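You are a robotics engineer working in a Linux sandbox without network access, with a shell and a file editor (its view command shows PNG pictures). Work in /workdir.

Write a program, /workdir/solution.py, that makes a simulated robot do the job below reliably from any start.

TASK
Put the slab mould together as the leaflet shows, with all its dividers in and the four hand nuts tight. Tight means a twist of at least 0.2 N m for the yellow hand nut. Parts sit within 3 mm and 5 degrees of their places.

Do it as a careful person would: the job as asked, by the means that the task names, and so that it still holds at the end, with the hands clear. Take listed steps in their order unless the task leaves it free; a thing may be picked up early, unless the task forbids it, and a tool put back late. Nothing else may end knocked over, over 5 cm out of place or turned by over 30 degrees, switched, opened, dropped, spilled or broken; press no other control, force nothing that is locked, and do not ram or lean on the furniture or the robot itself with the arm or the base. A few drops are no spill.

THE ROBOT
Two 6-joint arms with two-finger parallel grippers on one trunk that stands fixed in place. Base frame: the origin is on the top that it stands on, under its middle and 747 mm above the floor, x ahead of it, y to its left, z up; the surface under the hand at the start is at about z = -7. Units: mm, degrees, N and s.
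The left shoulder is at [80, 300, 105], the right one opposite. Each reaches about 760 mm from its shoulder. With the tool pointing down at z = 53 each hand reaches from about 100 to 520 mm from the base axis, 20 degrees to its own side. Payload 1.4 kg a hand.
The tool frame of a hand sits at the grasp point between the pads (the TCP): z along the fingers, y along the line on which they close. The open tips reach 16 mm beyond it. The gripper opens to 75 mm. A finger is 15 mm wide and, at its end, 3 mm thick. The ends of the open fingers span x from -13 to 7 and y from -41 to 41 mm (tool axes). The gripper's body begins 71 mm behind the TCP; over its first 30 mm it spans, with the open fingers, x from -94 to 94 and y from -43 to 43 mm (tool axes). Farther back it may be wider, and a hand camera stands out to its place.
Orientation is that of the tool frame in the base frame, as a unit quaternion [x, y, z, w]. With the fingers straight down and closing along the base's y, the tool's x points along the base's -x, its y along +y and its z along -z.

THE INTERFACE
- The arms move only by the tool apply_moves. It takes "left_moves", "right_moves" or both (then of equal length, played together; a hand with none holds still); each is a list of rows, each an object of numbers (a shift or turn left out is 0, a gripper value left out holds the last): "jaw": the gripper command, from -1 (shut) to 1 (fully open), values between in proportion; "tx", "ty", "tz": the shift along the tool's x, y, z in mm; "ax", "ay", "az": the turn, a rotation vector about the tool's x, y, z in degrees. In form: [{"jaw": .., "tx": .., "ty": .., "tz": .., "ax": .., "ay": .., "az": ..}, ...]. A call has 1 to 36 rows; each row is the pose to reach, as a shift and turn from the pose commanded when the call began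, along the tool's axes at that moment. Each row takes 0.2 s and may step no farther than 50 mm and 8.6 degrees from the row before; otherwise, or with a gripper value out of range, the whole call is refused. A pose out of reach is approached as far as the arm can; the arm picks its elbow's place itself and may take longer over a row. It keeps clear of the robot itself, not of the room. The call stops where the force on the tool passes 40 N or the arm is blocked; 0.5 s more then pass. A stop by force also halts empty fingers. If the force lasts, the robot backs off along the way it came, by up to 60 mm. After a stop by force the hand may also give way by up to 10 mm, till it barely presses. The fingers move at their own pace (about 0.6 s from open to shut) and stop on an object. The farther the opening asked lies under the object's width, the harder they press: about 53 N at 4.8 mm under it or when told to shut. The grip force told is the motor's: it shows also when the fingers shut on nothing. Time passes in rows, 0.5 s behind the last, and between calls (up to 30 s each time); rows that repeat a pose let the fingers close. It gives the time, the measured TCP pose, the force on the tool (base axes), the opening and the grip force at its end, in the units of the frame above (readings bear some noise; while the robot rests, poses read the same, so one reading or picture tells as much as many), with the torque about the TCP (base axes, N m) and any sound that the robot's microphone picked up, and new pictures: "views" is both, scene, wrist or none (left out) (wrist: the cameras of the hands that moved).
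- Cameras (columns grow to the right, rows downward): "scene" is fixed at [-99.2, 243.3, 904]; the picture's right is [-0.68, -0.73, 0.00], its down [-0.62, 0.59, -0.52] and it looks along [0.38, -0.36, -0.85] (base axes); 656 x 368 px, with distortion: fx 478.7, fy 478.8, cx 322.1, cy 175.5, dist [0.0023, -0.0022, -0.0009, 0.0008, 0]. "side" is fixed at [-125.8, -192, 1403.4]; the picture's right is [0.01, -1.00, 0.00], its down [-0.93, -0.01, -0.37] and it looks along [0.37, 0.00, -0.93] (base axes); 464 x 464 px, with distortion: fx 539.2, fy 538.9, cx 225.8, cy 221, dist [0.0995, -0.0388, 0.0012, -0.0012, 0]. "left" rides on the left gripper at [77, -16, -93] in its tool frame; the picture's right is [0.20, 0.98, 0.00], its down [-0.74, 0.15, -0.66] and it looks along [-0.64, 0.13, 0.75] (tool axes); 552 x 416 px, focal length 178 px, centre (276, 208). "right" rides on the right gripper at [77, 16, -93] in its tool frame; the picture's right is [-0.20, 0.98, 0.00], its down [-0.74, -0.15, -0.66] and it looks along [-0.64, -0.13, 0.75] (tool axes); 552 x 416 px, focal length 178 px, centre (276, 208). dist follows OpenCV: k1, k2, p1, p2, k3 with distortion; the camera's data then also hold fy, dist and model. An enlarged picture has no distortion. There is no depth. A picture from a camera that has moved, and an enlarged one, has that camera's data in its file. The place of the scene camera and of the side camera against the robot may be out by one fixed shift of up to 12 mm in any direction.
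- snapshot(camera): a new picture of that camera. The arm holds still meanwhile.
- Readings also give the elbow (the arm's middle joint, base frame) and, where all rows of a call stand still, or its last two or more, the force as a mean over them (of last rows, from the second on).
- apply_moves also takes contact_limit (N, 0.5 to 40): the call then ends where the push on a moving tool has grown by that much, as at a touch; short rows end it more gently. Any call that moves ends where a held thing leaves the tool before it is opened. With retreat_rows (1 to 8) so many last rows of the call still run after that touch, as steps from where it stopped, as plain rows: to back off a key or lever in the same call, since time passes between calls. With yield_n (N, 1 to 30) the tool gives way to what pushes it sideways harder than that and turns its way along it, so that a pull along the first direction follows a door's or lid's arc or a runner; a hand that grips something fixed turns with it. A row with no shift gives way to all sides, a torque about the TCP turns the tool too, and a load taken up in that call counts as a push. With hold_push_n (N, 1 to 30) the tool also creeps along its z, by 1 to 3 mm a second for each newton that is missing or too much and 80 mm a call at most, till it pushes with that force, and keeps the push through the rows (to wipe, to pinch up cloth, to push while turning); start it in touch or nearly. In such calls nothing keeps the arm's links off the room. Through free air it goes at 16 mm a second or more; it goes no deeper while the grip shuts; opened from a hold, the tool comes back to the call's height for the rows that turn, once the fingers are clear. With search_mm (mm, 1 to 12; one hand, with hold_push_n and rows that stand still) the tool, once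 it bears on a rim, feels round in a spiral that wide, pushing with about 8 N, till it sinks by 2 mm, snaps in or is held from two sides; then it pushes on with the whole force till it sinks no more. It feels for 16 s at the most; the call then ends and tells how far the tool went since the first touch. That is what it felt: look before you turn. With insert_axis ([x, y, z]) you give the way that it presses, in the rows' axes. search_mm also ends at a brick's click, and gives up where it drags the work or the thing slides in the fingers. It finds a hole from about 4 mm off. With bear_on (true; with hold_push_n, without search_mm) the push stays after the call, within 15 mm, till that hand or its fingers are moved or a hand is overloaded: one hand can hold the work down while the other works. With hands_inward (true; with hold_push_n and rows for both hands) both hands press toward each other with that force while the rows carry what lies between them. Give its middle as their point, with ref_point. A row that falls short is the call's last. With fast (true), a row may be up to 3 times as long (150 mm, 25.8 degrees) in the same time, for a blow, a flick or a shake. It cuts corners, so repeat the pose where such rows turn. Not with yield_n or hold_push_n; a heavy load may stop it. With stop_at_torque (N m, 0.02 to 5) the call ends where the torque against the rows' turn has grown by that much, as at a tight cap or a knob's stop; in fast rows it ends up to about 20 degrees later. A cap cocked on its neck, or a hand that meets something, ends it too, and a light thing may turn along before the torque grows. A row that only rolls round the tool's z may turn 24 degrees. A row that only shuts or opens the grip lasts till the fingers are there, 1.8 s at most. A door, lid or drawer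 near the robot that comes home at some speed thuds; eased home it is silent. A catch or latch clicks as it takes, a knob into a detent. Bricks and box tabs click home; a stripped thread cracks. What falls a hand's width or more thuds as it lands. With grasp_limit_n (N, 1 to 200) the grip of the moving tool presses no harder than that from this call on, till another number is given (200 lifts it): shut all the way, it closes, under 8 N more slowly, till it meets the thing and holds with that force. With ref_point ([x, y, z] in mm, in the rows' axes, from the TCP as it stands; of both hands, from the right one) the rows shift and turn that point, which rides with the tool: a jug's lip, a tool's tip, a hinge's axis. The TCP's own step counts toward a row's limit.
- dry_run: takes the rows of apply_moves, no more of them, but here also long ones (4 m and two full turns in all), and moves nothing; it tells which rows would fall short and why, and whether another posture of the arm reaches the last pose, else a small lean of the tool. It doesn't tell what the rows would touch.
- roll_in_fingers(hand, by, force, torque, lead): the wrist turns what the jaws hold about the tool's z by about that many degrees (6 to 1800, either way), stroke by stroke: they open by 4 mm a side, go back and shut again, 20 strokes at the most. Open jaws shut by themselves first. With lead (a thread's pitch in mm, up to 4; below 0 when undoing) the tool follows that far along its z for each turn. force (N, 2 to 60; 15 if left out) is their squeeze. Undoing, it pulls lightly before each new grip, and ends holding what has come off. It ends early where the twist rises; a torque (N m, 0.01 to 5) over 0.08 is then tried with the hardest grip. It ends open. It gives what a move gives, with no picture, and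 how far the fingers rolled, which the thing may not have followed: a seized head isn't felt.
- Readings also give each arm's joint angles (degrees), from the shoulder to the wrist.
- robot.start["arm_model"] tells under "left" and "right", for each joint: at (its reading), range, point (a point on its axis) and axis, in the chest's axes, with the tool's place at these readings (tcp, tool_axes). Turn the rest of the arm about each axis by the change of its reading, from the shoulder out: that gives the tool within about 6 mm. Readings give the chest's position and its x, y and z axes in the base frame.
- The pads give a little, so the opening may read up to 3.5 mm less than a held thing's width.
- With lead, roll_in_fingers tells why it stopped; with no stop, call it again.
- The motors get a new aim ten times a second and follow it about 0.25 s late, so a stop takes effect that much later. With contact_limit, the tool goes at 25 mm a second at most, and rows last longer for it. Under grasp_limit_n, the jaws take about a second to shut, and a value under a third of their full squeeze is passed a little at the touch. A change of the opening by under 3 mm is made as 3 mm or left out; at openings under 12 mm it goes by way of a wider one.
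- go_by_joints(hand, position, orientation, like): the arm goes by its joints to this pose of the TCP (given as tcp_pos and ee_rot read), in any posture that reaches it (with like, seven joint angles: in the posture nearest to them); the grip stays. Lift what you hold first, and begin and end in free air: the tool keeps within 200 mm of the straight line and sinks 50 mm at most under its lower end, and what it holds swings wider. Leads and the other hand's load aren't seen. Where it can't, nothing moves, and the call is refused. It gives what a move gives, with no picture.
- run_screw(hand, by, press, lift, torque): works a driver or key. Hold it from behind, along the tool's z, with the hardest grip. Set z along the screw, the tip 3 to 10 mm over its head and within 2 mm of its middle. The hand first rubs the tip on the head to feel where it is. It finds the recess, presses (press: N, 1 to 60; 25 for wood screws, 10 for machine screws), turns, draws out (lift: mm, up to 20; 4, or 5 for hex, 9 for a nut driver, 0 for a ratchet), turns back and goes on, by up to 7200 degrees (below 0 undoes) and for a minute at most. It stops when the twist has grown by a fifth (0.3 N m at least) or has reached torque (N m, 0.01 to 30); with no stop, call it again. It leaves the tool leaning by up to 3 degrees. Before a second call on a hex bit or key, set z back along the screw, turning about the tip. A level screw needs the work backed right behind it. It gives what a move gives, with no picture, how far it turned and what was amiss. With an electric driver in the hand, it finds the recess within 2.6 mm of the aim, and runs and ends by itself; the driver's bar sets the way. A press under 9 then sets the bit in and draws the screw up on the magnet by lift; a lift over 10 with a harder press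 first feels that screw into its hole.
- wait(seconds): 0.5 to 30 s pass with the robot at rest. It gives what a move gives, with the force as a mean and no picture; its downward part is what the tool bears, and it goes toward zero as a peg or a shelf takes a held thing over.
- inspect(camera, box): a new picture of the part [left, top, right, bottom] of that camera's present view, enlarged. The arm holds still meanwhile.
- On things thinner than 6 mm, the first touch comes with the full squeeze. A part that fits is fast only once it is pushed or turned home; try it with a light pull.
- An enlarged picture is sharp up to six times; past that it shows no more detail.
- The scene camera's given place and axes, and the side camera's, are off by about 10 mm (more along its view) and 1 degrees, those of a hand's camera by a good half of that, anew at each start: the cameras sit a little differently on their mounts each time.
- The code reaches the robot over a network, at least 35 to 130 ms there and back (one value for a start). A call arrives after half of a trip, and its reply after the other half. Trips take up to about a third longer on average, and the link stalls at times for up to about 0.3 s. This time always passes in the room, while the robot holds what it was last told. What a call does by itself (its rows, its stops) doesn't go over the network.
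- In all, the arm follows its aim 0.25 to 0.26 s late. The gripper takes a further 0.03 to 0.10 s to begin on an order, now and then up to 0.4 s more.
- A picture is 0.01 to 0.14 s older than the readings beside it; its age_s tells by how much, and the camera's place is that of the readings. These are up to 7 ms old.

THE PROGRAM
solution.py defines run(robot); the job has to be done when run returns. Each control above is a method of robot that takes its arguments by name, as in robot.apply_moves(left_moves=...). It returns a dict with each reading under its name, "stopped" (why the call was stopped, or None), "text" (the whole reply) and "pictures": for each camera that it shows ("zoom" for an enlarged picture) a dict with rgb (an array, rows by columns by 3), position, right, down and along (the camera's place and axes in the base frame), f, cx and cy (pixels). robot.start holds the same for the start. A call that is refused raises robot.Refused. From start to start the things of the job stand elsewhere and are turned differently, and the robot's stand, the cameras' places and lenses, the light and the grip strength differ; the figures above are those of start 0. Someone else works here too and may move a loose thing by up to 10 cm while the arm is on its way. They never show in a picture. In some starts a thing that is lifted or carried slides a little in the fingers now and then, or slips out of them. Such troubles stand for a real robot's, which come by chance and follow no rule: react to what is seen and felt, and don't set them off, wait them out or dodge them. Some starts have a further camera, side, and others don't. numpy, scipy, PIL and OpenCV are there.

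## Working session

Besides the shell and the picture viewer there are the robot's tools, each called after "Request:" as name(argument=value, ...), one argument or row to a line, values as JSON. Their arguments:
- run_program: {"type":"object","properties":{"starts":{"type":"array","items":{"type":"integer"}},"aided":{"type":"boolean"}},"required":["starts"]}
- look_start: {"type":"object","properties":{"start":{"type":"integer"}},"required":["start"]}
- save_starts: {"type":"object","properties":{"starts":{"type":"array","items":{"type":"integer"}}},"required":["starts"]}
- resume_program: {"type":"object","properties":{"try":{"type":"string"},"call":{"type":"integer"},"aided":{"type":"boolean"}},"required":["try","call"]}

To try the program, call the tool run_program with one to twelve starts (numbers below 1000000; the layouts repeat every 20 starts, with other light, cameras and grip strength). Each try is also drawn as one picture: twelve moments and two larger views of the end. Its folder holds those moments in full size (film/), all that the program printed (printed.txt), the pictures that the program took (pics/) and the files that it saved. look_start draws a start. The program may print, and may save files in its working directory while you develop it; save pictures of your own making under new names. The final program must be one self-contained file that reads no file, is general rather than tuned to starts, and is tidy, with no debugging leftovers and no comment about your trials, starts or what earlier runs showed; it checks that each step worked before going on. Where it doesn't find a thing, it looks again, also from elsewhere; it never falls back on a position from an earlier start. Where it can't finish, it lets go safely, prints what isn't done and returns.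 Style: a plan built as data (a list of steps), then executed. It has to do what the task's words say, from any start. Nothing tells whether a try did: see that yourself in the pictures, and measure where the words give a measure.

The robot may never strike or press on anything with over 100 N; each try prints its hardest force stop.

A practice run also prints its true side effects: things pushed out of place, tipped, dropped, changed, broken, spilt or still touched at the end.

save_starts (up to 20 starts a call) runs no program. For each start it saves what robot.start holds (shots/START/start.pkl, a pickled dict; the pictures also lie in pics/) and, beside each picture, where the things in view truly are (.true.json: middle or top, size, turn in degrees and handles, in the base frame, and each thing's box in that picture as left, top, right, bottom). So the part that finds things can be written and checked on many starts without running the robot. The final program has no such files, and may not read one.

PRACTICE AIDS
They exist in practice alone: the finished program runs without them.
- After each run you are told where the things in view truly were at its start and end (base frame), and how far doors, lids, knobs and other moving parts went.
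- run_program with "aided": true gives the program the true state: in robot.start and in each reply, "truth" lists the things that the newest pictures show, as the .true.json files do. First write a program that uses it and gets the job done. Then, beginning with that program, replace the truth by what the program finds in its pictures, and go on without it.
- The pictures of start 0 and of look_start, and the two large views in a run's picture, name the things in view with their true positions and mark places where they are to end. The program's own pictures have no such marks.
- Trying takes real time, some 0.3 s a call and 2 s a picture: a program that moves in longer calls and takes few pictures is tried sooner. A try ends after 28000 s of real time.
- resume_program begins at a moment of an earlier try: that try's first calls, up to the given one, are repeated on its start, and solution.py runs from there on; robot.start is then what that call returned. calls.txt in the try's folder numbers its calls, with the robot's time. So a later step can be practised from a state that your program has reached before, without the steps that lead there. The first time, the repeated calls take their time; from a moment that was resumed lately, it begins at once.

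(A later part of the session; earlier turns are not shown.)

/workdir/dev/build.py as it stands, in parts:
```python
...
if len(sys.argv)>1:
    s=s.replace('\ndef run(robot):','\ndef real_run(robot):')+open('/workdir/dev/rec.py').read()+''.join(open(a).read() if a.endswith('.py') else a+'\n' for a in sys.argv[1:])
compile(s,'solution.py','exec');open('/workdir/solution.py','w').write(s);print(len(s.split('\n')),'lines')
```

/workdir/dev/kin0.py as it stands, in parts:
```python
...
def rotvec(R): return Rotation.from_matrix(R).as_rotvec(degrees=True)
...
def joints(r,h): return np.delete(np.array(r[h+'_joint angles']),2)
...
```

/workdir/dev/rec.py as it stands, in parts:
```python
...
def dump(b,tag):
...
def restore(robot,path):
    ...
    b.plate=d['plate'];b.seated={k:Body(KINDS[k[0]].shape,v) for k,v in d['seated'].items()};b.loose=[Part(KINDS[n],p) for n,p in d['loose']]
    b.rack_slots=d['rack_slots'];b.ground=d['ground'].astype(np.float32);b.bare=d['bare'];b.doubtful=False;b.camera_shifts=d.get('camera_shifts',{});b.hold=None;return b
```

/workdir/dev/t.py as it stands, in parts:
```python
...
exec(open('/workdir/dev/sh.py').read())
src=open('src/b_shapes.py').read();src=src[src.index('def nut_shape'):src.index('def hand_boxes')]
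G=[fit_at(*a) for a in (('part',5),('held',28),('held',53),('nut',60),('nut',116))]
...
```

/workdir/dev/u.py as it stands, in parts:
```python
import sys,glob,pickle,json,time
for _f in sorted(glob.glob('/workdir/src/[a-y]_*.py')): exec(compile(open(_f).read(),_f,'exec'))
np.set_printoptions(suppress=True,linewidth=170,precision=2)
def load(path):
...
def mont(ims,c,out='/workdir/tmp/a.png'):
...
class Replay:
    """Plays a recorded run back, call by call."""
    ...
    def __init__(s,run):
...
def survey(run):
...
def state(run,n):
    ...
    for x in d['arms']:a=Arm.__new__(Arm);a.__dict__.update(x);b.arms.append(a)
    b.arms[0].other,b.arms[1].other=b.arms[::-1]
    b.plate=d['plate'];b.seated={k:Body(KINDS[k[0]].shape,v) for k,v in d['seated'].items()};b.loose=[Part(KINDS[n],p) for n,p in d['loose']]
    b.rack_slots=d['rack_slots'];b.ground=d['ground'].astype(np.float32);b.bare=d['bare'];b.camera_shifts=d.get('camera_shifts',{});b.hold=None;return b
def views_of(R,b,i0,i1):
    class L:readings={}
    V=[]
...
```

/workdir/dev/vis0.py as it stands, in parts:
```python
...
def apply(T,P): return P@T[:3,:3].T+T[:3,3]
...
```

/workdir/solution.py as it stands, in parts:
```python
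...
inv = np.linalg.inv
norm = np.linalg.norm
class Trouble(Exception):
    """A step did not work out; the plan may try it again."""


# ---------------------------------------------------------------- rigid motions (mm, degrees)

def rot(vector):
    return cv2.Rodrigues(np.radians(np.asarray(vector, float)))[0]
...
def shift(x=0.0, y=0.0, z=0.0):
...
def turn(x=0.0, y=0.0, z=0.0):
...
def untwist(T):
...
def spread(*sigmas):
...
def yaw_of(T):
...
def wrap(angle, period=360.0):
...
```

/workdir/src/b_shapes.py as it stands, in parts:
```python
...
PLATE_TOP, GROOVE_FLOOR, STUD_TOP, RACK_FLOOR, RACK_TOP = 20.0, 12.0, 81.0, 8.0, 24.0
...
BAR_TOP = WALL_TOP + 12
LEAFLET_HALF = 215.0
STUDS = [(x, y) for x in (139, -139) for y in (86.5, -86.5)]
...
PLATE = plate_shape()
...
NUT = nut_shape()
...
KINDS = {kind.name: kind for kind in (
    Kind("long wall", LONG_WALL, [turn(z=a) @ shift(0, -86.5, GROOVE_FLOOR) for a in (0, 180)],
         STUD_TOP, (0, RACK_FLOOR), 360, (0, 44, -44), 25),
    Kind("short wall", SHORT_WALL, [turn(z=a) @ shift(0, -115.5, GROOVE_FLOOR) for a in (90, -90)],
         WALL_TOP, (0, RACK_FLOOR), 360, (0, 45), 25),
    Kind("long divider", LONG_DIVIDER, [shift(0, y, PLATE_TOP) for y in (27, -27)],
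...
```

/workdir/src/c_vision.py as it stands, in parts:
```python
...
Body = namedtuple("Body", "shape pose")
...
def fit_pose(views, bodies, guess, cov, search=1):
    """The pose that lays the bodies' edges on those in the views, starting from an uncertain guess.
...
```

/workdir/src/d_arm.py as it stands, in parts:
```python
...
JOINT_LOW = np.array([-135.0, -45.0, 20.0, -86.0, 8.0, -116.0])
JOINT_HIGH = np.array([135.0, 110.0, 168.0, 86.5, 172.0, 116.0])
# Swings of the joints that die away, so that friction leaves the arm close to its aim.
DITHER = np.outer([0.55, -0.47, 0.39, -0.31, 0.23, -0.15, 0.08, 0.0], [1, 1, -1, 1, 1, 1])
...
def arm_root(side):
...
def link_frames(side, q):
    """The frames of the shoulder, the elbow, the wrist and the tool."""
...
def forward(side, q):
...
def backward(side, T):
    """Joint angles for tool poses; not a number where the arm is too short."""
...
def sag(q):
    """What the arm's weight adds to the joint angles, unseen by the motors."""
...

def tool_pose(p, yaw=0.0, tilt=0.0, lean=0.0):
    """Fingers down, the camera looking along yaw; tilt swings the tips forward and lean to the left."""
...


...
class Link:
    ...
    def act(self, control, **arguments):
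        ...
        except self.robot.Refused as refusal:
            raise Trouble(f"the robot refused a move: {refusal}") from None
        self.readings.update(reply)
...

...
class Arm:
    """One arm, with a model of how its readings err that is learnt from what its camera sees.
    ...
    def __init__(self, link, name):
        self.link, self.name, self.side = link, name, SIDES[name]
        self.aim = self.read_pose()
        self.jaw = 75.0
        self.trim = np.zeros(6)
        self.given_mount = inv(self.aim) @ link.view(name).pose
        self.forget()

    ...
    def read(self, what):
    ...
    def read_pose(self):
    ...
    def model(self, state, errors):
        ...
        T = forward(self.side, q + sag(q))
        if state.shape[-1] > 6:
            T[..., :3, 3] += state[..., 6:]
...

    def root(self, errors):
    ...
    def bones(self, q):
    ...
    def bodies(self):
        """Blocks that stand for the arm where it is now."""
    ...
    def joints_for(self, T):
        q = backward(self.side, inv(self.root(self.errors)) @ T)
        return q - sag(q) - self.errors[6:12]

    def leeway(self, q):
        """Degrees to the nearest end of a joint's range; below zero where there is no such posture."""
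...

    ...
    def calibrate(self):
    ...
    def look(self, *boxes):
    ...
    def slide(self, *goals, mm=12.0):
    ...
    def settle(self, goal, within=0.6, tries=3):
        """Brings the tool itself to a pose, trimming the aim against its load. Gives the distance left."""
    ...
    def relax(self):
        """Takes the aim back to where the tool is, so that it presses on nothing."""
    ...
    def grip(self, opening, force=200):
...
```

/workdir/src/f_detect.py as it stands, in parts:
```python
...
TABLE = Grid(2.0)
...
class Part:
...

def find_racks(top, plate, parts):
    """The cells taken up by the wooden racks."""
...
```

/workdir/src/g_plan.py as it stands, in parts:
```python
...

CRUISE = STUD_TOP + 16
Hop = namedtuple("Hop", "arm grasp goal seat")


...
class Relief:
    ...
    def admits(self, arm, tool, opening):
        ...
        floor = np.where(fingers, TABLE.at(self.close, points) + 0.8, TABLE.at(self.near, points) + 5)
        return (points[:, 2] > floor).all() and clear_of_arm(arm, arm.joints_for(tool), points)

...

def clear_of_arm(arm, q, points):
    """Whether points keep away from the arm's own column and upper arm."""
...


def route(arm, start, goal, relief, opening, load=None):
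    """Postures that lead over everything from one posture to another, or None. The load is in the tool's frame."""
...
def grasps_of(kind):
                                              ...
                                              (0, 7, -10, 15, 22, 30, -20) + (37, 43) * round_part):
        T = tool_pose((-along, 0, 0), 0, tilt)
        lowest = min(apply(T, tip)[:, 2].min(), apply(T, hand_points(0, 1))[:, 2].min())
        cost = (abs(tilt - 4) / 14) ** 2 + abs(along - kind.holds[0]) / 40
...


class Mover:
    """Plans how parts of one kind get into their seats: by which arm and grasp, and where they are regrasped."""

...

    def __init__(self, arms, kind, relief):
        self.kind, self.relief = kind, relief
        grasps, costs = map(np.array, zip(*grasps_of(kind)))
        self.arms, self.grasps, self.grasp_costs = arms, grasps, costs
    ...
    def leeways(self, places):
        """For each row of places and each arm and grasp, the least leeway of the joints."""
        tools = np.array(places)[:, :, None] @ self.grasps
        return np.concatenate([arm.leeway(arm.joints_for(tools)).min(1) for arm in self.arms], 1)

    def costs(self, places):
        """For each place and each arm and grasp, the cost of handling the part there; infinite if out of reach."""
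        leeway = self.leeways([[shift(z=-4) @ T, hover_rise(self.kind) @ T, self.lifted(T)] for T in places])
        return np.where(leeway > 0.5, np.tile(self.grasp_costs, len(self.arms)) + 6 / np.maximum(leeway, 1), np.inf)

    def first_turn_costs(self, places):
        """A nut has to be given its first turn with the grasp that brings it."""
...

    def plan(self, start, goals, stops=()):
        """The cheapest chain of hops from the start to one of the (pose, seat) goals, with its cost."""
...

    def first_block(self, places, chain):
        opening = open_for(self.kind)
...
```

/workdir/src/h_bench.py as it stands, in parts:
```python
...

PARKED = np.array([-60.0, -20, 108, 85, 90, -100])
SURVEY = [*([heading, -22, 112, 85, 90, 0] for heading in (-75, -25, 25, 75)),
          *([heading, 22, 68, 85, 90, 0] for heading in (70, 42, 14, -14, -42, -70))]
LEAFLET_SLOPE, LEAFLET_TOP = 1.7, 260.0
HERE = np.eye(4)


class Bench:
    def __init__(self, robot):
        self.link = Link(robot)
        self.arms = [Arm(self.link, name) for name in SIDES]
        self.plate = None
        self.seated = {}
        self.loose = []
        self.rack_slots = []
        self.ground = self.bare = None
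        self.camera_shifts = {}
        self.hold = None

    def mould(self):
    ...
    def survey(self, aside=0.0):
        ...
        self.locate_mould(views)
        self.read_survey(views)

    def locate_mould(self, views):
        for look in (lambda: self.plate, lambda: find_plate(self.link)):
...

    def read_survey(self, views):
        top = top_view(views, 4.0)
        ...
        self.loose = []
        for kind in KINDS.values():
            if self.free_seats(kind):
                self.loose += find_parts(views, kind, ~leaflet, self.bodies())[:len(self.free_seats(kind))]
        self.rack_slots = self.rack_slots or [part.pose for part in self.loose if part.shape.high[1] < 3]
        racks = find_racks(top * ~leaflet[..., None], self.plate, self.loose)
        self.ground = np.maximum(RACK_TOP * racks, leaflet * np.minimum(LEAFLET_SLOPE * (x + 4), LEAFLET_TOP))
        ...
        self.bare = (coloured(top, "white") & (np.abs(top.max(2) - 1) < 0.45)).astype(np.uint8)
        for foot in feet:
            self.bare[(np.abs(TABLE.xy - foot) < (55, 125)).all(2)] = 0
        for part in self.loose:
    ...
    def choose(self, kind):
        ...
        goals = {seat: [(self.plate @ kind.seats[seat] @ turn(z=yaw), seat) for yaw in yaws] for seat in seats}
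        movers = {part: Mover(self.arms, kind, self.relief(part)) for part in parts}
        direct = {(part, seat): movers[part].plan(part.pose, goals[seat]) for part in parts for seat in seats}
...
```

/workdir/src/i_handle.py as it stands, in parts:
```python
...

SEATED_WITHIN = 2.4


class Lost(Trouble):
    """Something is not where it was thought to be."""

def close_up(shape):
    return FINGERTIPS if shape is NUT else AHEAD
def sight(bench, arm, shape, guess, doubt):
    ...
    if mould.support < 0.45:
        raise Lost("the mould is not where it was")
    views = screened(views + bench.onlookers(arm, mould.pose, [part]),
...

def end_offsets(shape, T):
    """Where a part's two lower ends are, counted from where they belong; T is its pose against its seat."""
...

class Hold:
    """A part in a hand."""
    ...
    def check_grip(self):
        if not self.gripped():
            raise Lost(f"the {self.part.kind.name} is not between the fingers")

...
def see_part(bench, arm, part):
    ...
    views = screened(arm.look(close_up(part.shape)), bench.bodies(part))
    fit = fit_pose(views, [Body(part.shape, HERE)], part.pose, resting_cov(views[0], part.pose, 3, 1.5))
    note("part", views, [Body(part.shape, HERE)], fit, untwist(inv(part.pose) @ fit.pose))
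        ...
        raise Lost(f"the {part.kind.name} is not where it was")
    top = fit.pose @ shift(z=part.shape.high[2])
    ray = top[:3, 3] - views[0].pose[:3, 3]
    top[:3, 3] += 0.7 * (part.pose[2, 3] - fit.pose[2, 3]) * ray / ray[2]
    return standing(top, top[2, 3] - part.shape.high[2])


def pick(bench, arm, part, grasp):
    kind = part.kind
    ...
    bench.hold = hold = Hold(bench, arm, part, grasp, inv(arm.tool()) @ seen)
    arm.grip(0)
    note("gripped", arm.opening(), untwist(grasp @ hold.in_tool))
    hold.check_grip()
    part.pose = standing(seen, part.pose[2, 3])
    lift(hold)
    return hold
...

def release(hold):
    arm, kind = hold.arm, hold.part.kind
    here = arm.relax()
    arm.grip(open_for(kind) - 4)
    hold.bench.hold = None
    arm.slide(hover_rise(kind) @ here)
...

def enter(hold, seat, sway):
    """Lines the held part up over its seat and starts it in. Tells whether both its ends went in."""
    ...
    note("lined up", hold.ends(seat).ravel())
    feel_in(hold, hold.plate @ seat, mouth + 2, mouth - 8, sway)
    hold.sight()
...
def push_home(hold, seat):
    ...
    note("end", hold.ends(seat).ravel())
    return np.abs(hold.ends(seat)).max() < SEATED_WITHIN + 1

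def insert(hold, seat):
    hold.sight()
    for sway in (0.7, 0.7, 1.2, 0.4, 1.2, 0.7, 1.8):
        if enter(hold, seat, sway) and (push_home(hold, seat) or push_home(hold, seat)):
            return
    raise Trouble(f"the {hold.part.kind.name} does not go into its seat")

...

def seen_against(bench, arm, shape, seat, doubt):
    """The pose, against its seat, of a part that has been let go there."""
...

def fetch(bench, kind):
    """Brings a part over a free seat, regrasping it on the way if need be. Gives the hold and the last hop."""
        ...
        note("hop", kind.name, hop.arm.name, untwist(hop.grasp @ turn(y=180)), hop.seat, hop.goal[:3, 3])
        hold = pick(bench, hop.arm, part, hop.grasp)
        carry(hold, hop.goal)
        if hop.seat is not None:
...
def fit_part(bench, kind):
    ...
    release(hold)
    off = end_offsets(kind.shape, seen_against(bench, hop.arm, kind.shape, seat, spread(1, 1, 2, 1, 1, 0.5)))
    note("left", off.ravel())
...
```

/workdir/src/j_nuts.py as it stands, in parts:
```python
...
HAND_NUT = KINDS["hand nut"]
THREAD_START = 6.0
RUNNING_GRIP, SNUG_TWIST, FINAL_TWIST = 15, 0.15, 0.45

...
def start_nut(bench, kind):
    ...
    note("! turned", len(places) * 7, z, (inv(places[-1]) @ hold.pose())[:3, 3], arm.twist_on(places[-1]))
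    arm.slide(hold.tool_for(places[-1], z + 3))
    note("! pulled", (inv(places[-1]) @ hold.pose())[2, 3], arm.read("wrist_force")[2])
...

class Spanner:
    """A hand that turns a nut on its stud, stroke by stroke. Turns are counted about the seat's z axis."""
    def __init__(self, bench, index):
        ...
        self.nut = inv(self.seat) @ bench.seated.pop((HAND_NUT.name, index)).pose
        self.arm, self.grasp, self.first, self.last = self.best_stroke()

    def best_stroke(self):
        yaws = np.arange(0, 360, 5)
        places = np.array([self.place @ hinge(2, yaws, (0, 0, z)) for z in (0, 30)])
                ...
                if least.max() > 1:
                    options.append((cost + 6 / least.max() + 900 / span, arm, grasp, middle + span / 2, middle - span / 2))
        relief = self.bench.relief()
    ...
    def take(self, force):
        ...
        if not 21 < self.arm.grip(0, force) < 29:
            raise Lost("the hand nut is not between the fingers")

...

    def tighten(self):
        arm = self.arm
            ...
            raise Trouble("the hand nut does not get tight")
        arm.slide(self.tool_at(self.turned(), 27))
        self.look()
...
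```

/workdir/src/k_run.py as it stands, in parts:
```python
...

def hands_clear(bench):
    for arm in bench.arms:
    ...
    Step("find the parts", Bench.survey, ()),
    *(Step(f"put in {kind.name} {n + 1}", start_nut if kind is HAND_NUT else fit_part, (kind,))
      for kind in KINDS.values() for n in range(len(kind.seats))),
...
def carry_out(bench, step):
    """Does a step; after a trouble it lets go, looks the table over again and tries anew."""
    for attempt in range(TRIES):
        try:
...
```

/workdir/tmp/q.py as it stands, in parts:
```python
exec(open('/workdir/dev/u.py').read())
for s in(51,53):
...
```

```bash
cd /workdir && cat dev/ed.py && cp -r src src_018 && cat > tmp/e.py <<'E'
exec(open('/workdir/dev/ed.py').read())
def sub(f,a,b):
    f='/workdir/src/'+f;s=open(f).read();assert s.count(a)==1,(f,s.count(a),a);open(f,'w').write(s.replace(a,b))
def cut(f,a,b,new):
    f='/workdir/src/'+f;s=open(f).read();i=s.index(a);j=s.index(b,i) if b else len(s);open(f,'w').write(s[:i]+new+s[j:])
sub('a_head.py','''may try it again."""
''','''may try it again."""


class Slipped(Trouble):
    """The fingers have lost their hold."""
''')
sub('d_arm.py','''# Swings of the joints''','''HOME = np.array([0.0, 26, 72, 83, 90, 0])
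PARKED = np.array([-60.0, -20, 108, 85, 90, -100])
# Swings of the joints''')
sub('h_bench.py','PARKED = np.array([-60.0, -20, 108, 85, 90, -100])\n','')
sub('d_arm.py','''def tool_pose(p,''','''def stray(side, q, offsets):
    """The readings make up for how the joints' offsets shift the tool at home, but less so as the arm stretches."""
    at_home = (forward(side, HOME + offsets) - forward(side, HOME))[:3, 3]
    heading, half_bend = np.radians(-side * q[..., 0]), np.radians(np.maximum(q[..., 2] - 13.8, 1) / 2)
    slant = np.radians(q[..., 1]) + half_bend
    outward = np.stack([np.sin(slant) * np.cos(heading), np.sin(slant) * np.sin(heading), np.cos(slant)], -1)
    strain = np.hypot(outward @ at_home / (68 * np.sin(half_bend)), norm(at_home) / 120) ** 4
    return at_home * (strain / (1 + strain))[..., None]


def tool_pose(p,''')
sub('d_arm.py','''        if state.shape[-1] > 6:''','''        T[..., :3, 3] += stray(self.side, q, errors[6:12])
        if state.shape[-1] > 6:''')
cut('d_arm.py','        q = backward(self.side, inv(self.root(self.errors)) @ T)','    def leeway','''        goal = inv(self.root(self.errors)) @ T
        aim = goal.copy()
        for _ in range(5):
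            q = backward(self.side, aim)
            q -= sag(q)
            aim[..., :3, 3] = goal[..., :3, 3] - stray(self.side, q, self.errors[6:12])
        return q - self.errors[6:12]

''')
sub('d_arm.py','''                self.aim = self.read_pose()
                return reply["stopped"] or "out of reach"
''','''                self.aim = self.read_pose()
                if "left the tool" in (reply["stopped"] or ""):
                    raise Slipped(f"the {self.name} hand lost what it held")
                return reply["stopped"] or f"the {self.name} arm fell short"
''')
# planner
sub('g_plan.py','"arm grasp goal seat"','"arm grasp start goal seat"')
cut('g_plan.py','def clear_of_arm','def route','''def clear_of_robot(arm, q, points):
    """Whether points keep away from the arm's own column and upper arm, and the arm from the other, parked one."""
    *_, wrist, tool = link_frames(arm.side, q)
    other_elbow = link_frames(-arm.side, PARKED)[1]
    camera = apply(tool, arm.given_mount[:3, 3]) - arm_root(-arm.side)
    if norm((wrist - other_elbow)[:3, 3]) < 165 or norm(camera[:2]) < 160:
        return False
    shoulder, elbow = arm.bones(q)[:2]
    own, other = apply(arm.root(arm.errors), [arm_root(arm.side), arm_root(-arm.side)])
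    up = np.array([0, 0, 100])
    for a, b, radius in ((own - up, own, 64), (shoulder, elbow, 50), (other - up, other + up, 80)):
        share = np.clip((points - a) @ (b - a) / norm(b - a) ** 2, 0, 1)
        if norm(points - a - share[:, None] * (b - a), axis=1).min() < radius:
            return False
    return True


''')
s=open('src/g_plan.py').read().replace('clear_of_arm','clear_of_robot');open('src/g_plan.py','w').write(s)
sub('g_plan.py','''        T = tool_pose((-along, 0, 0), 0, tilt)
''','''        T = tool_pose((-along, 0, 0), 0, tilt) @ shift(*-PAD_END * round_part)
''')
sub('g_plan.py','CRUISE = STUD_TOP + 16\n','CRUISE = STUD_TOP + 16\nPAD_END = np.array([-1.2, 0.0, 7.0])\n')
sub('g_plan.py','''class Mover:''','''def skews_of(kind):
    """Leans and turns, in the part's frame, with which a part that is hard to get at may be taken all the same."""
    for lean in (0, 6, 12):
        rise = (open_for(kind) / 2 + 3) * np.sin(np.radians(lean))
        for toward in range(0, 360, min(kind.period, 180) if lean else 360):
            for yaw in (0, 20, -20) if kind.shape is NUT else (0, 8, -8):
                yield (shift(z=kind.tips + rise) @ turn(z=yaw + toward) @ turn(x=lean) @ turn(z=-toward)
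                       @ shift(z=-kind.tips))


class Mover:''')
cut('g_plan.py','    def __init__(self, arms, kind, relief):','        grasps, costs','''    def __init__(self, arms, kind, relief, tried):
        self.kind, self.relief, self.tried = kind, relief, tried
''')
cut('g_plan.py','        return np.where(leeway > 0.5, np.tile','    def first_turn','''        costs = np.tile(self.grasp_costs, len(self.arms)) + 6 / np.maximum(leeway, 1)
        for tool in self.tried:
            gap = norm((np.array(places)[:, None] @ self.grasps - tool) * (300, 300, 300, 1), axis=(2, 3))
            costs += np.tile(5 * np.exp(-(gap / 120) ** 2), len(self.arms))
        return np.where(leeway > 0.5, costs, np.inf)

''')
cut('g_plan.py','        return np.concatenate([arm.leeway(arm.joints_for(tools))','    def costs','''        leeways = []
        for arm in self.arms:
            q = arm.joints_for(tools)
            leeways.append(np.fmin(arm.leeway(q), 0.5 + (q[..., 2] - JOINT_LOW[2]) / 6).min(1))
        return np.concatenate(leeways, 1)

''')
sub('g_plan.py','''the least leeway of the joints."""''','''the least leeway of the joints; a straight elbow has little."""''')
cut('g_plan.py','    def plan(self, start','    def first_block','''    def plan(self, starts, goals, stops=()):
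        """The cheapest chain of hops to one of the (pose, seat) goals, with its cost.

        It begins at the first of the starts that allows one. From any but the very first, the part is regrasped.
        """
        places = [starts[0], *(T for T, _ in goals), *stops]
        costs = np.concatenate([self.costs(places[i:i + 100]) for i in range(0, len(places), 100)])
        seats = [None, *(seat for _, seat in goals), *[None] * len(stops)]
        is_goal = np.array([seat is not None for seat in seats])
        if self.kind.shape is NUT:
            costs[is_goal] += self.first_turn_costs(np.array(places)[is_goal])
        for start in starts:
            places[0], costs[0] = start, self.costs([start])
            for _ in range(400):
                total, chain = self.cheapest(costs, is_goal, start is starts[0])
                if not chain:
                    break
                blocked = self.first_block(places, chain)
                if blocked is None:
                    return total, [Hop(*self.choice(grasp), places[a], places[b], seats[b]) for a, grasp, b in chain]
                costs[blocked] = np.inf
        return np.inf, None

    def cheapest(self, costs, is_goal, may_go_straight):
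        """The cheapest chain of (place, grasp, next place) from place 0, with up to three regrasps."""
        # to_go[n][place, grasp]: what is left to pay on putting the part there, with n regrasps allowed.
        to_go = [np.where(is_goal[:, None], costs, np.inf)]
        for _ in range(3):
            onward = (costs + to_go[-1].min(0)).min(1, keepdims=True)
            onward[0] = np.inf
            to_go.append(np.where(is_goal[:, None], costs, costs + self.REGRASP + onward))
        if not may_go_straight:
            to_go[-1][is_goal] = np.inf
        total, chain, here = (costs[0] + to_go[-1].min(0)).min(), [], 0
        while total < np.inf and not is_goal[here]:
            table = to_go.pop()
            grasp = int((costs[here] + table.min(0)).argmin())
            chain.append((here, grasp, int(table[:, grasp].argmin())))
            here = chain[-1][2]
        return total, chain

''')
# bench
sub('h_bench.py','        self.hold = None\n','        self.tried = []\n        self.hold = None\n')
cut('h_bench.py','        movers = {part','','''        movers = {part: Mover(self.arms, kind, self.relief(part), self.tried) for part in parts}
        direct = {(part, seat): movers[part].plan([part.pose], goals[seat]) for part in parts for seat in seats}
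        pairs = min((list(zip(parts, order)) for order in itertools.permutations(seats, len(parts))),
                    key=lambda pairs: sum(min(direct[pair][0], 3 * Mover.REGRASP) for pair in pairs))
        plans = [(*direct[pair], pair[0]) for pair in pairs]
        if min(cost for cost, *_ in plans) > 2 * Mover.REGRASP:
            for part, mover in movers.items():
                starts = [part.pose @ skew for skew in skews_of(kind)] if part.pose[2, 3] == 0 else [part.pose]
                plans.append((*mover.plan(starts, sum(goals.values(), []), self.stops(part, mover.relief)), part))
        _, hops, part = min(plans, key=lambda plan: plan[0])
        if not hops:
            raise Trouble(f"no way was found to bring a {kind.name} to its seat")
        return part, hops
''')
sub('h_bench.py','''        for foot in feet:
''','''        self.ground[beyond_far_edge(self.bare * ~leaflet)] = LEAFLET_TOP
        for foot in feet:
''')
sub('f_detect.py','def find_racks','''def beyond_far_edge(bare):
    """The cells behind the table, where the room's wall stands."""
    table = cv2.morphologyEx(bare, cv2.MORPH_OPEN, disc(14))
    ends = np.c_[(table * TABLE.xy[..., 0]).max(0), TABLE.xy[0, :, 1]]
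    found = []
    for slope in np.arange(-0.2, 0.2, 0.004):
        reach = ends[ends[:, 0] > 500] @ (1, slope)
        found += [((np.abs(reach - x) < 5).sum(), x, slope) for x in reach[::8]]
    votes, x, slope = max(found, default=(0, 0, 0))
    return (TABLE.xy @ (1, slope) > x + 6) & (votes > 100)


def find_racks''')
# handle
cut('i_handle.py','class Lost','def close_up','')
cut('i_handle.py','''    fit = fit_pose(views, [Body(part.shape, HERE)], part.pose, resting''','    top = fit.pose','''    for mm, degrees in ((3, 1.5), (9, 15 if part.shape is NUT else 4)):
        fit = fit_pose(views, [Body(part.shape, HERE)], part.pose, resting_cov(views[0], part.pose, mm, degrees))
        note("part", views, [Body(part.shape, HERE)], fit, untwist(inv(part.pose) @ fit.pose))
        if fit.support > (0.7 if part.shape is NUT else 0.55):
            break
    else:
        raise Trouble(f"the {part.kind.name} is not where it was")
''')
cut('i_handle.py','def pick(','    arm.grip(0)','''def pick(bench, part, hop):
    arm, kind, skew = hop.arm, part.kind, inv(part.pose) @ hop.start
    grasp = skew @ hop.grasp
    arm.jaw = open_for(kind)
    bench.travel(arm, arm.joints_for(hover_rise(kind) @ part.pose @ grasp))
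    for _ in range(3):
        seen = see_part(bench, arm, part)
        moved = norm((seen - part.pose)[:2, 3])
        part.pose = shift(z=part.pose[2, 3] - seen[2, 3]) @ seen
        arm.slide(hover_rise(kind) @ seen @ grasp)
        if moved < 6:
            break
    arm.slide(shift(z=3) @ seen @ grasp)
    if arm.settle(seen @ grasp, 1.2, 2) > 5:
        raise Trouble(f"something keeps the fingers from the {kind.name}")
    bench.hold = hold = Hold(bench, arm, part, hop.grasp, inv(arm.tool()) @ seen @ skew)
''')
sub('i_handle.py','    part.pose = standing(seen, part.pose[2, 3])\n','')
sub('i_handle.py','untwist(grasp @ hold.in_tool)','untwist(hop.grasp @ hold.in_tool)')
sub('i_handle.py','''    return standing(top, top[2, 3] - part.shape.high[2])''','''    level = standing(part.pose, part.pose[2, 3])
    return standing(top, top[2, 3]) @ inv(level) @ part.pose @ shift(z=-part.shape.high[2])''')
sub('i_handle.py','''        hold = pick(bench, hop.arm, part, hop.grasp)
''','''        bench.tried += [hop.start @ hop.grasp, hop.goal @ hop.grasp]
        hold = pick(bench, part, hop)
''')
sub('i_handle.py','''            raise Lost(f"the {self.part.kind.name} is not between''','''            raise Slipped(f"the {self.part.kind.name} is not between''')
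sub('i_handle.py','def enter(hold, seat, sway):','def enter(hold, seat, sway, bias):')
sub('i_handle.py','''    feel_in(hold, hold.plate @ seat, mouth + 2, mouth - 8, sway)''','''    feel_in(hold, hold.plate @ seat @ shift(*bias), mouth + 2, mouth - 8, sway)''')
cut('i_handle.py','''    for sway in (0.7, 0.7''','    raise Trouble(f"the {hold.part.kind.name} does not go','''    for sway, answer in ((0.7, 0), (0.7, 0), (1.0, 0.6), (0.4, 0), (1.2, 0.4), (0.7, 0.8), (1.8, 0)):
        bias = -answer * np.clip(hold.ends(seat).mean(0)[:2], -2.5, 2.5)
        if enter(hold, seat, sway, bias) and (push_home(hold, seat) or push_home(hold, seat)):
            return
''')
cut('i_handle.py','    off = end_offsets(kind.shape, seen_against','','''    confirm_seated(bench, hop, hold.part, seat)
''')
cut('i_handle.py','def seen_against','def fetch','''def confirm_seated(bench, hop, part, seat):
    """Makes sure that a part that has been let go is in its seat, and counts it to the mould."""
    doubt = spread(1, 1, 1, 3, 3, 5) if part.shape is NUT else spread(0.5, 0.5, 0.5, 0.5, 0.2, 0.3)
    plate, fit = sight(bench, hop.arm, part.shape, lambda mould: mould @ seat, doubt)
    note("left", end_offsets(part.shape, inv(plate @ seat) @ fit.pose).ravel())
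    if fit.support < 0.45 or not is_seated(part.shape, inv(plate @ seat) @ fit.pose):
        raise Trouble(f"the {part.kind.name} does not show in its seat")
    bench.loose.remove(part)
    bench.seated[part.kind.name, hop.seat] = Body(part.shape, seat)


''')
cut('i_handle.py','def end_offsets','class Hold','')
sub('i_handle.py','SEATED_WITHIN = 2.4\n\n\n','')
sub('h_bench.py','''HERE = np.eye(4)
''','''HERE = np.eye(4)
SEATED_WITHIN = 2.8


def end_offsets(shape, T):
    """Where a part's two lower ends are, counted from where they belong; T is its pose against its seat."""
    ends = np.outer((1, -1), (0 if shape is NUT else shape.high[0], 0, 0))
    return apply(T, ends) - ends


def is_seated(shape, T):
    return np.abs(end_offsets(shape, T)).max() < SEATED_WITHIN and T[2, 2] > 0.99
''')
sub('i_handle.py','SEATED_WITHIN + 1','SEATED_WITHIN + 0.4')
sub('b_shapes.py','LEAFLET_HALF = 215.0','THREAD_START = 6.0\nLEAFLET_HALF = 215.0')
sub('j_nuts.py','THREAD_START = 6.0\n','')
sub('h_bench.py','''        self.read_survey(views)

''','''        self.loose = []
        self.look_in_seats(views)
        self.read_survey(views)

''')
sub('h_bench.py','''        self.loose = []
        for kind in KINDS.values():
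            if self.free_seats(kind):
                self.loose += find_parts(views, kind, ~leaflet, self.bodies())[:len(self.free_seats(kind))]
''','''        for kind in KINDS.values():
            missing = len(self.free_seats(kind)) - sum(part.kind is kind for part in self.loose)
            if missing:
                self.loose += find_parts(views, kind, ~leaflet, self.bodies())[:missing]
''')
sub('h_bench.py','    def read_survey','''    def look_in_seats(self, views):
        """Finds parts that were let go in the seats that are to be filled next; one that is not home counts as loose."""
        kind = next((kind for kind in KINDS.values() if self.free_seats(kind)), None)
        if kind is None:
            return
        views = screened(best_views(views, Body(PLATE, self.plate), 8), [])
        for view in views:
            fit = fit_pose([view], self.mould(), self.plate, resting_cov(view, self.plate, 1, 0.3))
            view.pose = self.plate @ inv(fit.pose) @ view.pose
        views = screened(views, self.bodies())
        doubt = spread(1, 1, 3, 3, 3, 15) if kind.shape is NUT else spread(1, 1, 4, 1, 3, 0.5)
        for index in self.free_seats(kind):
            seat = kind.seats[index] @ shift(z=THREAD_START * (kind.shape is NUT))
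            fit = max((fit_pose(views, [Body(kind.shape, HERE)], self.plate @ seat @ shift(z=z), doubt, len(views))
                       for z in np.arange(0, kind.entry - seat[2, 3], 8)), key=lambda fit: fit.support)
            note("! in seat", kind.name, index, fit.support, fit.count, untwist(inv(self.plate @ seat) @ fit.pose))
            if fit.support > 0.6 and fit.count > 60:
                off = inv(self.plate @ seat) @ fit.pose
                if is_seated(kind.shape, off):
                    self.seated[kind.name, index] = Body(kind.shape, seat @ turn(z=yaw_of(off) * (kind.shape is NUT)))
                else:
                    self.loose.append(Part(kind, fit.pose))

    def read_survey''')
# nuts
sub('j_nuts.py','15, 0.15, 0.45','15, 0.15, 0.38')
cut('j_nuts.py','    arm.slide(hold.tool_for(places[-1], z + 3))','class Spanner','''    release(hold)
    confirm_seated(bench, hop, hold.part, inv(hold.plate) @ places[-1] @ shift(z=THREAD_START))


''')
sub('j_nuts.py','raise Lost("the hand nut is not between','raise Slipped("the hand nut is not between')
cut('j_nuts.py','    def tighten(self):','        arm.slide(self.tool_at(self.turned(), 27))','''    def close_in(self):
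        self.look()
        yaw = self.turned()
        self.arm.slide(self.tool_at(yaw, 27), self.tool_at(yaw))

    def tighten(self):
        arm = self.arm
        arm.jaw = open_for(HAND_NUT)
        self.bench.travel(arm, arm.joints_for(self.tool_at(self.first, 27)))
        self.close_in()
        snug, slips = self.nut[2, 3] < 1.5, 0
        for stroke in range(1, 4500 // int(self.first - self.last)):
            try:
                if snug:
                    twist_now = self.draw_up()
                    if twist_now > FINAL_TWIST:
                        break
                    snug = twist_now > SNUG_TWIST
                else:
                    snug = self.run_down()
            except Slipped:
                note("! slipped")
                slips += 1
                if slips > 2:
                    raise
                arm.slide(shift(z=27) @ arm.relax())
                arm.grip(open_for(HAND_NUT))
                self.close_in()
            if snug or stroke % 4 == 0:
                self.look()
        else:
            raise Trouble("the hand nut does not get tight")
''')
sub('j_nuts.py','''                    options.append((cost + 6 / least.max() + 900 / span, arm, grasp, middle + span / 2, middle - span / 2))''','''                    first, last = middle + span / 2, middle - span / 2
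                    dislike = dislike_of(self.place @ turn(z=first) @ grasp, self.bench.tried)
                    options.append((cost + dislike + 6 / least.max() + 900 / span, arm, grasp, first, last))''')
sub('j_nuts.py','''self.best_stroke()

''','''self.best_stroke()
        bench.tried.append(self.tool_at(self.first))

''')
cut('g_plan.py','        costs = np.tile(self.grasp_costs','    def first_turn','''        costs = self.grasp_costs + dislike_of(np.array(places)[:, None] @ self.grasps, self.tried)
        return np.where(leeway > 0.5, np.tile(costs, len(self.arms)) + 6 / np.maximum(leeway, 1), np.inf)

''')
sub('g_plan.py','class Mover:','''def dislike_of(tools, tried):
    """A cost for tool poses that are like those that have been tried in vain."""
    return sum(5 * np.exp(-np.square((tools - tool) * (2.5, 2.5, 2.5, 0.008)).sum((-2, -1))) for tool in tried)


class Mover:''')
sub('k_run.py','start_nut if kind is HAND_NUT else fit_part, (kind,))','put_in, (kind, n + 1))')
sub('k_run.py','def hands_clear','''def put_in(bench, kind, count):
    """Sees to it that so many parts of this kind are in."""
    if len(kind.seats) - len(bench.free_seats(kind)) < count:
        (start_nut if kind is HAND_NUT else fit_part)(bench, kind)


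def hands_clear''')
sub('k_run.py','    for attempt in range(TRIES):','    bench.tried = []\n    for attempt in range(TRIES):')
for f in('i_handle.py','j_nuts.py'):
    s=open('src/'+f).read().replace('raise Lost','raise Trouble');open('src/'+f,'w').write(s)
s=open('dev/rec.py').read().replace('b.doubtful=False','b.tried=[]');open('dev/rec.py','w').write(s)
s=open('dev/u.py').read().replace('b.hold=None;return b','b.hold=None;b.tried=[];return b').replace("    b.arms[0].other,b.arms[1].other=b.arms[::-1]\n","    for a in b.arms:a.calibrate()\n");open('dev/u.py','w').write(s)
E
python3 tmp/e.py; head -5 tmp/e.py | tail -4 > dev/ed.py
cat > dev/pl.py <<'E'
exec(open('/workdir/dev/u.py').read())
import os
def note(*a):pass
def first_state(run):return sorted(int(x.split('_')[-1][:-3]) for x in glob.glob(f'runs/{run}/state_*.gz'))[0]
def survey_of(run):
    if run<'012':
        R,S,arms,V=survey(run);b=Bench.__new__(Bench);b.arms=list(arms.values());b.plate=S['plate']
    else:
        n=first_state(run);b=state(run,n);V=views_of(Replay(run),b,0,n)[-40:]
    b.seated={};b.rack_slots=[];b.tried=[];b.loose=[];return b,V
def bench_for(run):
    f=f'tmp/bench_{run}.pkl'
    if not os.path.exists(f):
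        b,V=survey_of(run);b.read_survey(V)
        pickle.dump(([{k:v for k,v in a.__dict__.items() if k!='link'} for a in b.arms],b.plate,[(p.kind.name,p.pose) for p in b.loose],b.rack_slots,b.ground,b.bare),open(f,'wb'))
    b=Bench.__new__(Bench);b.seated={};b.tried=[];b.arms=[]
    A,b.plate,l,b.rack_slots,b.ground,b.bare=pickle.load(open(f,'rb'));b.loose=[Part(KINDS[n],p) for n,p in l]
    for x in A:a=Arm.__new__(Arm);a.__dict__.update(x);b.arms.append(a)
    return b
def desc(h):
    yaw,lean,pitch=Rotation.from_matrix(h.grasp[:3,:3]).as_euler('ZXY',degrees=True)
    return f"{h.arm.name[0]}{wrap(180-pitch):.0f}"+(f"@{norm(h.grasp[:2,3]):.0f}" if 9<norm(h.grasp[:2,3]) else '')+('' if h.seat is not None else f">({h.goal[0,3]:.0f},{h.goal[1,3]:.0f})")
def plan_all(b,quiet=False):
    o=[]
    for k in KINDS.values():
        while b.free_seats(k):
            try:p,hops=b.choose(k)
            except Trouble as e:
                p=[p for p in b.loose if p.kind is k][0];seat=b.free_seats(k)[0];o.append(f'FAIL:{k.name}{p.pose[:3,3].round()}')
            else:
                seat=hops[-1].seat;sk=np.abs(hops[0].start-p.pose).max()>1e-3
                if not quiet or sk:o.append(sk*f'SKEW{rotvec(inv(p.pose)@hops[0].start).round()}'+''.join(map(desc,hops)))
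            b.loose.remove(p);b.seated[k.name,seat]=Body(k.shape,k.seats[seat])
        if not quiet:o.append('|')
    return o
ALL='011_start0 018_start41 011_start2 018_start43 010_start4 010_start5 011_start6 018_start47 011_start8 018_start49 018_start50 018_start51 011_start12 018_start53 011_start14 010_start15 011_start16 011_start17 010_start18 018_start59'.split()
if __name__=='__main__':
  for run in (ALL[int(sys.argv[1])::2] if len(sys.argv[1])==1 else sys.argv[1:]):
    b=bench_for(run);t=time.time();print(run[4:],len(b.loose),'edge',TABLE.xy[(b.ground[:,750]<200).nonzero()[0].max(),0,0],*plan_all(b),round(time.time()-t),'s',flush=True)
E
rm tmp/bench_*; export OMP_NUM_THREADS=1; (python3 dev/pl.py 0 > tmp/p0.txt 2>&1 & python3 dev/pl.py 1 > tmp/p1.txt 2>&1; wait); cat tmp/p0.txt tmp/p1.txt
```

```text
def sub(f,a,b,n=1):
    f='/workdir/'+f;s=open(f).read();assert a in s,(f,a);open(f,'w').write(s.replace(a,b) if n==0 else s.replace(a,b,n))
def cut(f,a,b,new):
    f='/workdir/'+f;s=open(f).read();i=s.index(a);j=s.index(b,i+1) if b else len(s);open(f,'w').write(s[:i]+new+s[j:])
Traceback (most recent call last):
  File "/workdir/dev/pl.py", line 39, in <module>
    b=bench_for(run);t=time.time();print(run[4:],len(b.loose),'edge',TABLE.xy[(b.ground[:,750]<200).nonzero()[0].max(),0,0],*plan_all(b),round(time.time()-t),'s',flush=True)
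                                                                                                                             ~~~~~~~~^^^
  File "/workdir/dev/pl.py", line 32, in plan_all
    if not quiet or sk:o.append(sk*f'SKEW{rotvec(inv(p.pose)@hops[0].start).round()}'+''.join(map(desc,hops)))
                                ~~^~~~~~~~~~~~~~~~~~~~~~~~~~~~~~~~~~~~~~~~~~~~~~~~~~~
TypeError: can't multiply sequence by non-int of type 'numpy.bool'
Traceback (most recent call last):
  File "/workdir/dev/pl.py", line 39, in <module>
    b=bench_for(run);t=time.time();print(run[4:],len(b.loose),'edge',TABLE.xy[(b.ground[:,750]<200).nonzero()[0].max(),0,0],*plan_all(b),round(time.time()-t),'s',flush=True)
  File "/workdir/dev/pl.py", line 14, in bench_for
    b,V=survey_of(run);b.read_survey(V)
        ~~~~~~~~~^^^^^
  File "/workdir/dev/pl.py", line 9, in survey_of
    n=first_state(run);b=state(run,n);V=views_of(Replay(run),b,0,n)[-40:]
                                        ~~~~~~~~^^^^^^^^^^^^^^^^^^^
  File "<string>", line 96, in views_of
  File "/workdir/src/d_arm.py", line 151, in state
    q = np.delete(self.read("joint angles"), 2)
                  ~~~~~~~~~^^^^^^^^^^^^^^^^
  File "/workdir/src/d_arm.py", line 144, in read
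    return np.array(self.link.readings[f"{self.name}_{what}"], float)
                    ~~~~~~~~~~~~~~~~~~^^^^^^^^^^^^^^^^^^^^^^^
KeyError: 'left_joint angles'rm: cannot remove 'tmp/bench_*': No such file or directory
```

```bash
cd /workdir && sed -i "s/sk=np.abs(hops\[0\].start-p.pose).max()>1e-3/sk=bool(np.abs(hops[0].start-p.pose).max()>1e-3)/" dev/pl.py && sed -i 's/class L:readings={}/class L:readings=dict(R.start)/' dev/u.py; export OMP_NUM_THREADS=1; (python3 dev/pl.py 0 > tmp/p0.txt 2>&1 & python3 dev/pl.py 1 > tmp/p1.txt 2>&1; wait); cat tmp/p0.txt tmp/p1.txt | sed 's/-0/0/g'
```

```text
start0 16 edge 716.0 r15 r15@44>(200,190)l22 | r7 r7 | l22@44 l22@44 | r15 r15 r22 l22 | r7 r7 | r7 l15 r15 SKEW[ 0.  0. 20.]l43>(170,40)r22 | 15 s
start2 16 edge 694.0 r7 r7>(252,-16)l7 | r7 r-10 | l7 l15 | l7 l15 l15 l22 | r7 r7 | l0 l7 l15>(140,130)r7 l30>(140,130)r7 | 18 s
start4 16 edge 736.0 r15 r-10 | r7 r7>(170,40)l7 | l15 l15 | l15 l15 l22 FAIL:short divider[396. 167.   8.] | r7 r15 | l7 l7 l7>(170,40)r7 l7>(170,40)r7 | 20 s
start6 16 edge 778.0 r22 r7>(140,-530)r7 | r7 r30@45 | l7 l7 | l15 l15 l15 l15 | r7 r15@35 | l7 l7 l22 l30>(140,-50)r7 | 13 s
start8 16 edge 720.0 r15 r0@44 | r7 r0>(200,100)l7 | l15 l15@44 | l15 l22 r22 l7>(400,123)r22 | r7 r7 | l7 l15 r30 l7>(140,70)r7 | 21 s
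start50 16 edge 722.0 r15 r7>(285,-79)r7 | r7 r7>(140,10)l7 | l7 l15 | l15 l15 l15 l30 | r7 r15 | l7 l7 l7>(140,10)r7 l22>(140,-50)r7 | 17 s
start12 16 edge 646.0 r7 r0@44 | r7 r7 | l15@44 l22@44 | l15 r15 r0@50 l-10@50 | r7 r7 | l7 l15 r30 l7>(140,-20)r7 | 22 s
start14 16 edge 658.0 r7 r22@44 | r7 r7>(140,10)l7 | l7 l7 | l7 l0 l15 l15 | r7 r15@70 | l7 l7 l-20 l30 | 11 s
start16 16 edge 674.0 r15@44 r7>(140,-560)r7 | r7 r7>(140,-50)l7 | l7 l7 | l7 l7 l15 l15 | r7 r15 | l7 l7 l-10 SKEW[ 0.  0. 20.]l37>(170,-170)r7 | 14 s
start18 16 edge 748.0 l7 l15 | l7@45 l7 | l7 l0 | l15 l15 l15 l15 | l15@70 r30@70 | l7 l7 l15 l30 | 9 s
start41 16 edge 716.0 r22@44 r0>(500,-170)r7 | r7 l7 | l7 l7 | l7 l7 l7 l7 | r7 r15@35 | l0 l7 l15 l30 | 12 s
start43 16 edge 680.0 r22 r7>(250,96)l7 | r7 r7>(280,56)l7 | l7 l7 | l15 l15 l15 l15 | r7 r15 | l7 l0 l7 SKEW[-6.  0. 0.]l-20>(140,430)l7>(140,-140)r7 | 54 s
start5 16 edge 716.0 l7 l0 | l0 l7 | l7 l15 | l15 l15 l15 l15 | l-10@35 r30 | l7 l0 SKEW[ -6. -10.   0.]l43>(140,550)l0 SKEW[ 6.  1. 20.]l43>(140,550)l7 | 19 s
start47 16 edge 704.0 r7 r22 | r7 r7>(140,10)l7 | l7 l7 | l15 l15 l15 l15 | r7 r15 | l0 l7 l7 l37 | 11 s
start49 16 edge 738.0 r30 r7>(170,-230)r15 | r7 r7>(140,-20)l7 | l7 l7 | l7 l15 l15 l15 | r7 r22@35 | l7 l0 l7 l0>(140,10)r15 | 15 s
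start51 16 edge 700.0 r22@44 r0>(500,-410)r15 | r7 r7>(140,-20)l7 | l7 l7 | l0 l15 l15 l15 | r7 r15@70 | l0 l7 l7 l30 | 12 s
start53 16 edge 694.0 r7 r0@44>(256,-94)r7 | r7 r0 | l7 l15 | l15 l15 l15 r0@50 | r7 r7 | r7 l7 l0 l22>(200,130)r0 | 13 s
start15 16 edge 746.0 r7 r15 | r7 r15>(140,-20)l7 | l7 l15 | l15 l15 l15 l15 | r7 r15 | l0 l7 l37 l0>(140,-50)r7 | 12 s
start17 16 edge 532.0 FAIL:long wall[ 506. -411.    8.] FAIL:long wall[ 510. -453.    8.] | r7 r7>(260,-410)r7 | l15 l15@44 | l15 r15 r0@50 l15 | r7 r15 | l7 l7 r37 FAIL:hand nut[605. 200.   0.] | 14 s
start59 16 edge 756.0 r22 FAIL:long wall[ 298. -314.    8.] | r7 r30@45 | l7 l7 | l15 l15 l15 l15 | r7 r15 | l7 l7 r15 l22 | 72 s
```

```bash
cd /workdir && cat > tmp/q.py <<'E'
__name__='x';exec(open('/workdir/dev/pl.py').read())
from collections import Counter
ims=[]
for run in ('011_start17','010_start4','018_start59'):
    b=bench_for(run);im=np.dstack([b.bare*120,b.bare*120,np.clip(b.relief().close*3,0,255)]).astype(np.uint8)[::-1,::-1][:,60:-60].copy();ims.append(im)
    if '17' in run:
        ims.append(np.clip(top_view(survey_of(run)[1],4.)[::-1,::-1,::-1][:,60:-60]*80,0,255).astype(np.uint8));continue
    try:
      for k in KINDS.values():
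        while b.free_seats(k):
            p,h=b.choose(k);b.loose.remove(p);b.seated[k.name,h[-1].seat]=Body(k.shape,k.seats[h[-1].seat])
    except Trouble:
        p=[p for p in b.loose if p.kind is k][0];m=Mover(b.arms,k,b.relief(p),[]);S=b.stops(p,m.relief);print(run,len(S))
        cs=m.costs(S)
        for nm,T in [('start',p.pose)]+[('goal',b.plate@k.seats[b.free_seats(k)[0]]@turn(z=y)) for y in range(0,360,k.period)]:
            c=m.costs([T])[0];print(nm,T[:3,3],round(yaw_of(T)),[(desc(Hop(*m.choice(i),0,0,0)),round(yaw_of(m.choice(i)[1])),int(m.relief.admits(m.choice(i)[0],T@m.choice(i)[1],open_for(k))),int((cs[:,i]<99).sum())) for i in np.where(c<99)[0]])
        fb=m.first_block;L=[]
        def f(P,ch):r=fb(P,ch);L.append((len(ch),r and (min(r[0],3),r[1])));return r
        m.first_block=f;m.plan([p.pose],[(b.plate@k.seats[b.free_seats(k)[0]]@turn(z=y),0) for y in range(0,360,k.period)],S);print(Counter(L))
mont(ims,2)
E
python3 tmp/q.py
```

```text
010_start4 12
start [396.49 166.89   8.  ] -1 [('l0', 180, 1, 6), ('l7', 180, 1, 6), ('l-10', 180, 1, 6), ('l15', 180, 1, 6), ('l22', 180, 1, 6), ('l30', 180, 1, 6), ('l0', 180, 1, 6), ('l7', 180, 1, 6), ('l-10', 180, 1, 6), ('l15', 180, 1, 6), ('l22', 180, 1, 6), ('l30', 180, 1, 6), ('l0@50', 180, 1, 6), ('l7@50', 180, 1, 6), ('l15@50', 180, 1, 6), ('l22@50', 180, 1, 6), ('l30@50', 180, 1, 6), ('r-20@50', 0, 1, 2)]
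goal [ 356.81 -102.84   20.  ] -178 [('l-20', 180, 0, 0), ('l-20', 180, 0, 0), ('l-10@50', 180, 1, 0), ('l-20@50', 180, 0, 0), ('r0', 0, 0, 0), ('r7', 0, 0, 0), ('r15', 0, 1, 0), ('r22', 0, 1, 0), ('r30', 0, 1, 0), ('r0', 0, 0, 0), ('r7', 0, 0, 0), ('r15', 0, 1, 0), ('r22', 0, 0, 0), ('r30', 0, 0, 0), ('r0@50', 0, 1, 0), ('r7@50', 0, 1, 0), ('r15@50', 0, 1, 0), ('r22@50', 0, 1, 0), ('r30@50', 0, 1, 0)]
goal [ 356.81 -102.84   20.  ] 2 [('l-20', 0, 0, 0), ('l-20', 0, 0, 0), ('l-10@50', 0, 1, 0), ('l-20@50', 0, 0, 0), ('r0', 180, 0, 0), ('r7', 180, 0, 0), ('r15', 180, 1, 0), ('r22', 180, 1, 0), ('r30', 180, 1, 0), ('r0', 180, 0, 0), ('r7', 180, 0, 0), ('r15', 180, 1, 0), ('r22', 180, 0, 0), ('r30', 180, 0, 0), ('r0@50', 180, 1, 0), ('r7@50', 180, 1, 0), ('r15@50', 180, 1, 0), ('r22@50', 180, 1, 0), ('r30@50', 180, 1, 0)]
Counter()
018_start59 544
start [ 297.96 -313.77    8.  ] -6 [('r0', 180, 1, 44), ('r7', 180, 1, 48), ('r-10', 180, 1, 27), ('r15', 180, 1, 50), ('r22', 180, 1, 52), ('r30', 180, 1, 54), ('r-20', 180, 1, 21), ('r0@44', 180, 1, 49), ('r7@44', 180, 0, 51), ('r-10@44', 180, 1, 36), ('r15@44', 180, 0, 53), ('r22@44', 180, 0, 55), ('r30@44', 180, 0, 57), ('r-20@44', 180, 1, 23), ('r0@44', 180, 1, 31), ('r7@44', 180, 1, 37), ('r-10@44', 180, 1, 24), ('r15@44', 180, 1, 48), ('r22@44', 180, 1, 51), ('r30@44', 180, 1, 52), ('r-20@44', 180, 1, 19)]
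goal [246.7   24.27  12.  ] -92 [('l0', 180, 1, 262), ('l7', 180, 1, 254), ('l15', 180, 1, 245), ('l22', 180, 1, 251), ('l30', 180, 1, 242), ('l0@44', 180, 1, 238), ('l7@44', 180, 1, 240), ('l15@44', 180, 1, 244), ('l22@44', 180, 1, 235), ('l30@44', 180, 1, 232), ('l7@44', 180, 1, 276), ('l15@44', 180, 1, 265), ('l22@44', 180, 1, 253), ('l30@44', 180, 1, 253), ('r0', 0, 1, 44), ('r7', 0, 1, 48), ('r15', 0, 1, 50), ('r22', 0, 1, 52), ('r30', 0, 1, 54), ('r0@44', 0, 1, 49), ('r7@44', 0, 1, 51), ('r15@44', 0, 1, 53), ('r22@44', 0, 1, 55), ('r30@44', 0, 1, 57), ('r7@44', 0, 1, 37), ('r15@44', 0, 1, 48), ('r22@44', 0, 1, 51), ('r30@44', 0, 1, 52)]
Counter({(3, (3, 45)): 36, (3, (3, 43)): 34, (3, (3, 42)): 28, (3, (3, 56)): 16, (2, (3, 73)): 15, (2, (3, 42)): 14, (2, (3, 72)): 14, (3, (3, 46)): 14, (2, (3, 43)): 13, (2, (3, 70)): 13, (2, (3, 74)): 13, (2, (3, 48)): 13, (2, (3, 47)): 13, (2, (3, 76)): 13, (3, (3, 73)): 13, (2, (3, 71)): 12, (2, (3, 56)): 12, (2, (3, 46)): 12, (2, (3, 75)): 12, (2, (3, 45)): 11, (2, (3, 44)): 11, (2, (3, 58)): 11, (2, (3, 62)): 10, (3, (3, 44)): 10, (3, (3, 71)): 9, (3, (3, 70)): 5, (3, (3, 58)): 5, (3, (3, 72)): 2, (2, (0, 57)): 1, (2, (0, 59)): 1, (2, (0, 60)): 1, (3, (2, 43)): 1, (3, (2, 42)): 1, (3, (2, 45)): 1, (2, (0, 61)): 1, (3, (2, 44)): 1, (3, (2, 56)): 1, (3, (2, 71)): 1, (3, (2, 70)): 1, (3, (2, 46)): 1, (3, (3, 8)): 1, (3, (2, 73)): 1, (3, (2, 58)): 1, (3, (2, 72)): 1})
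```

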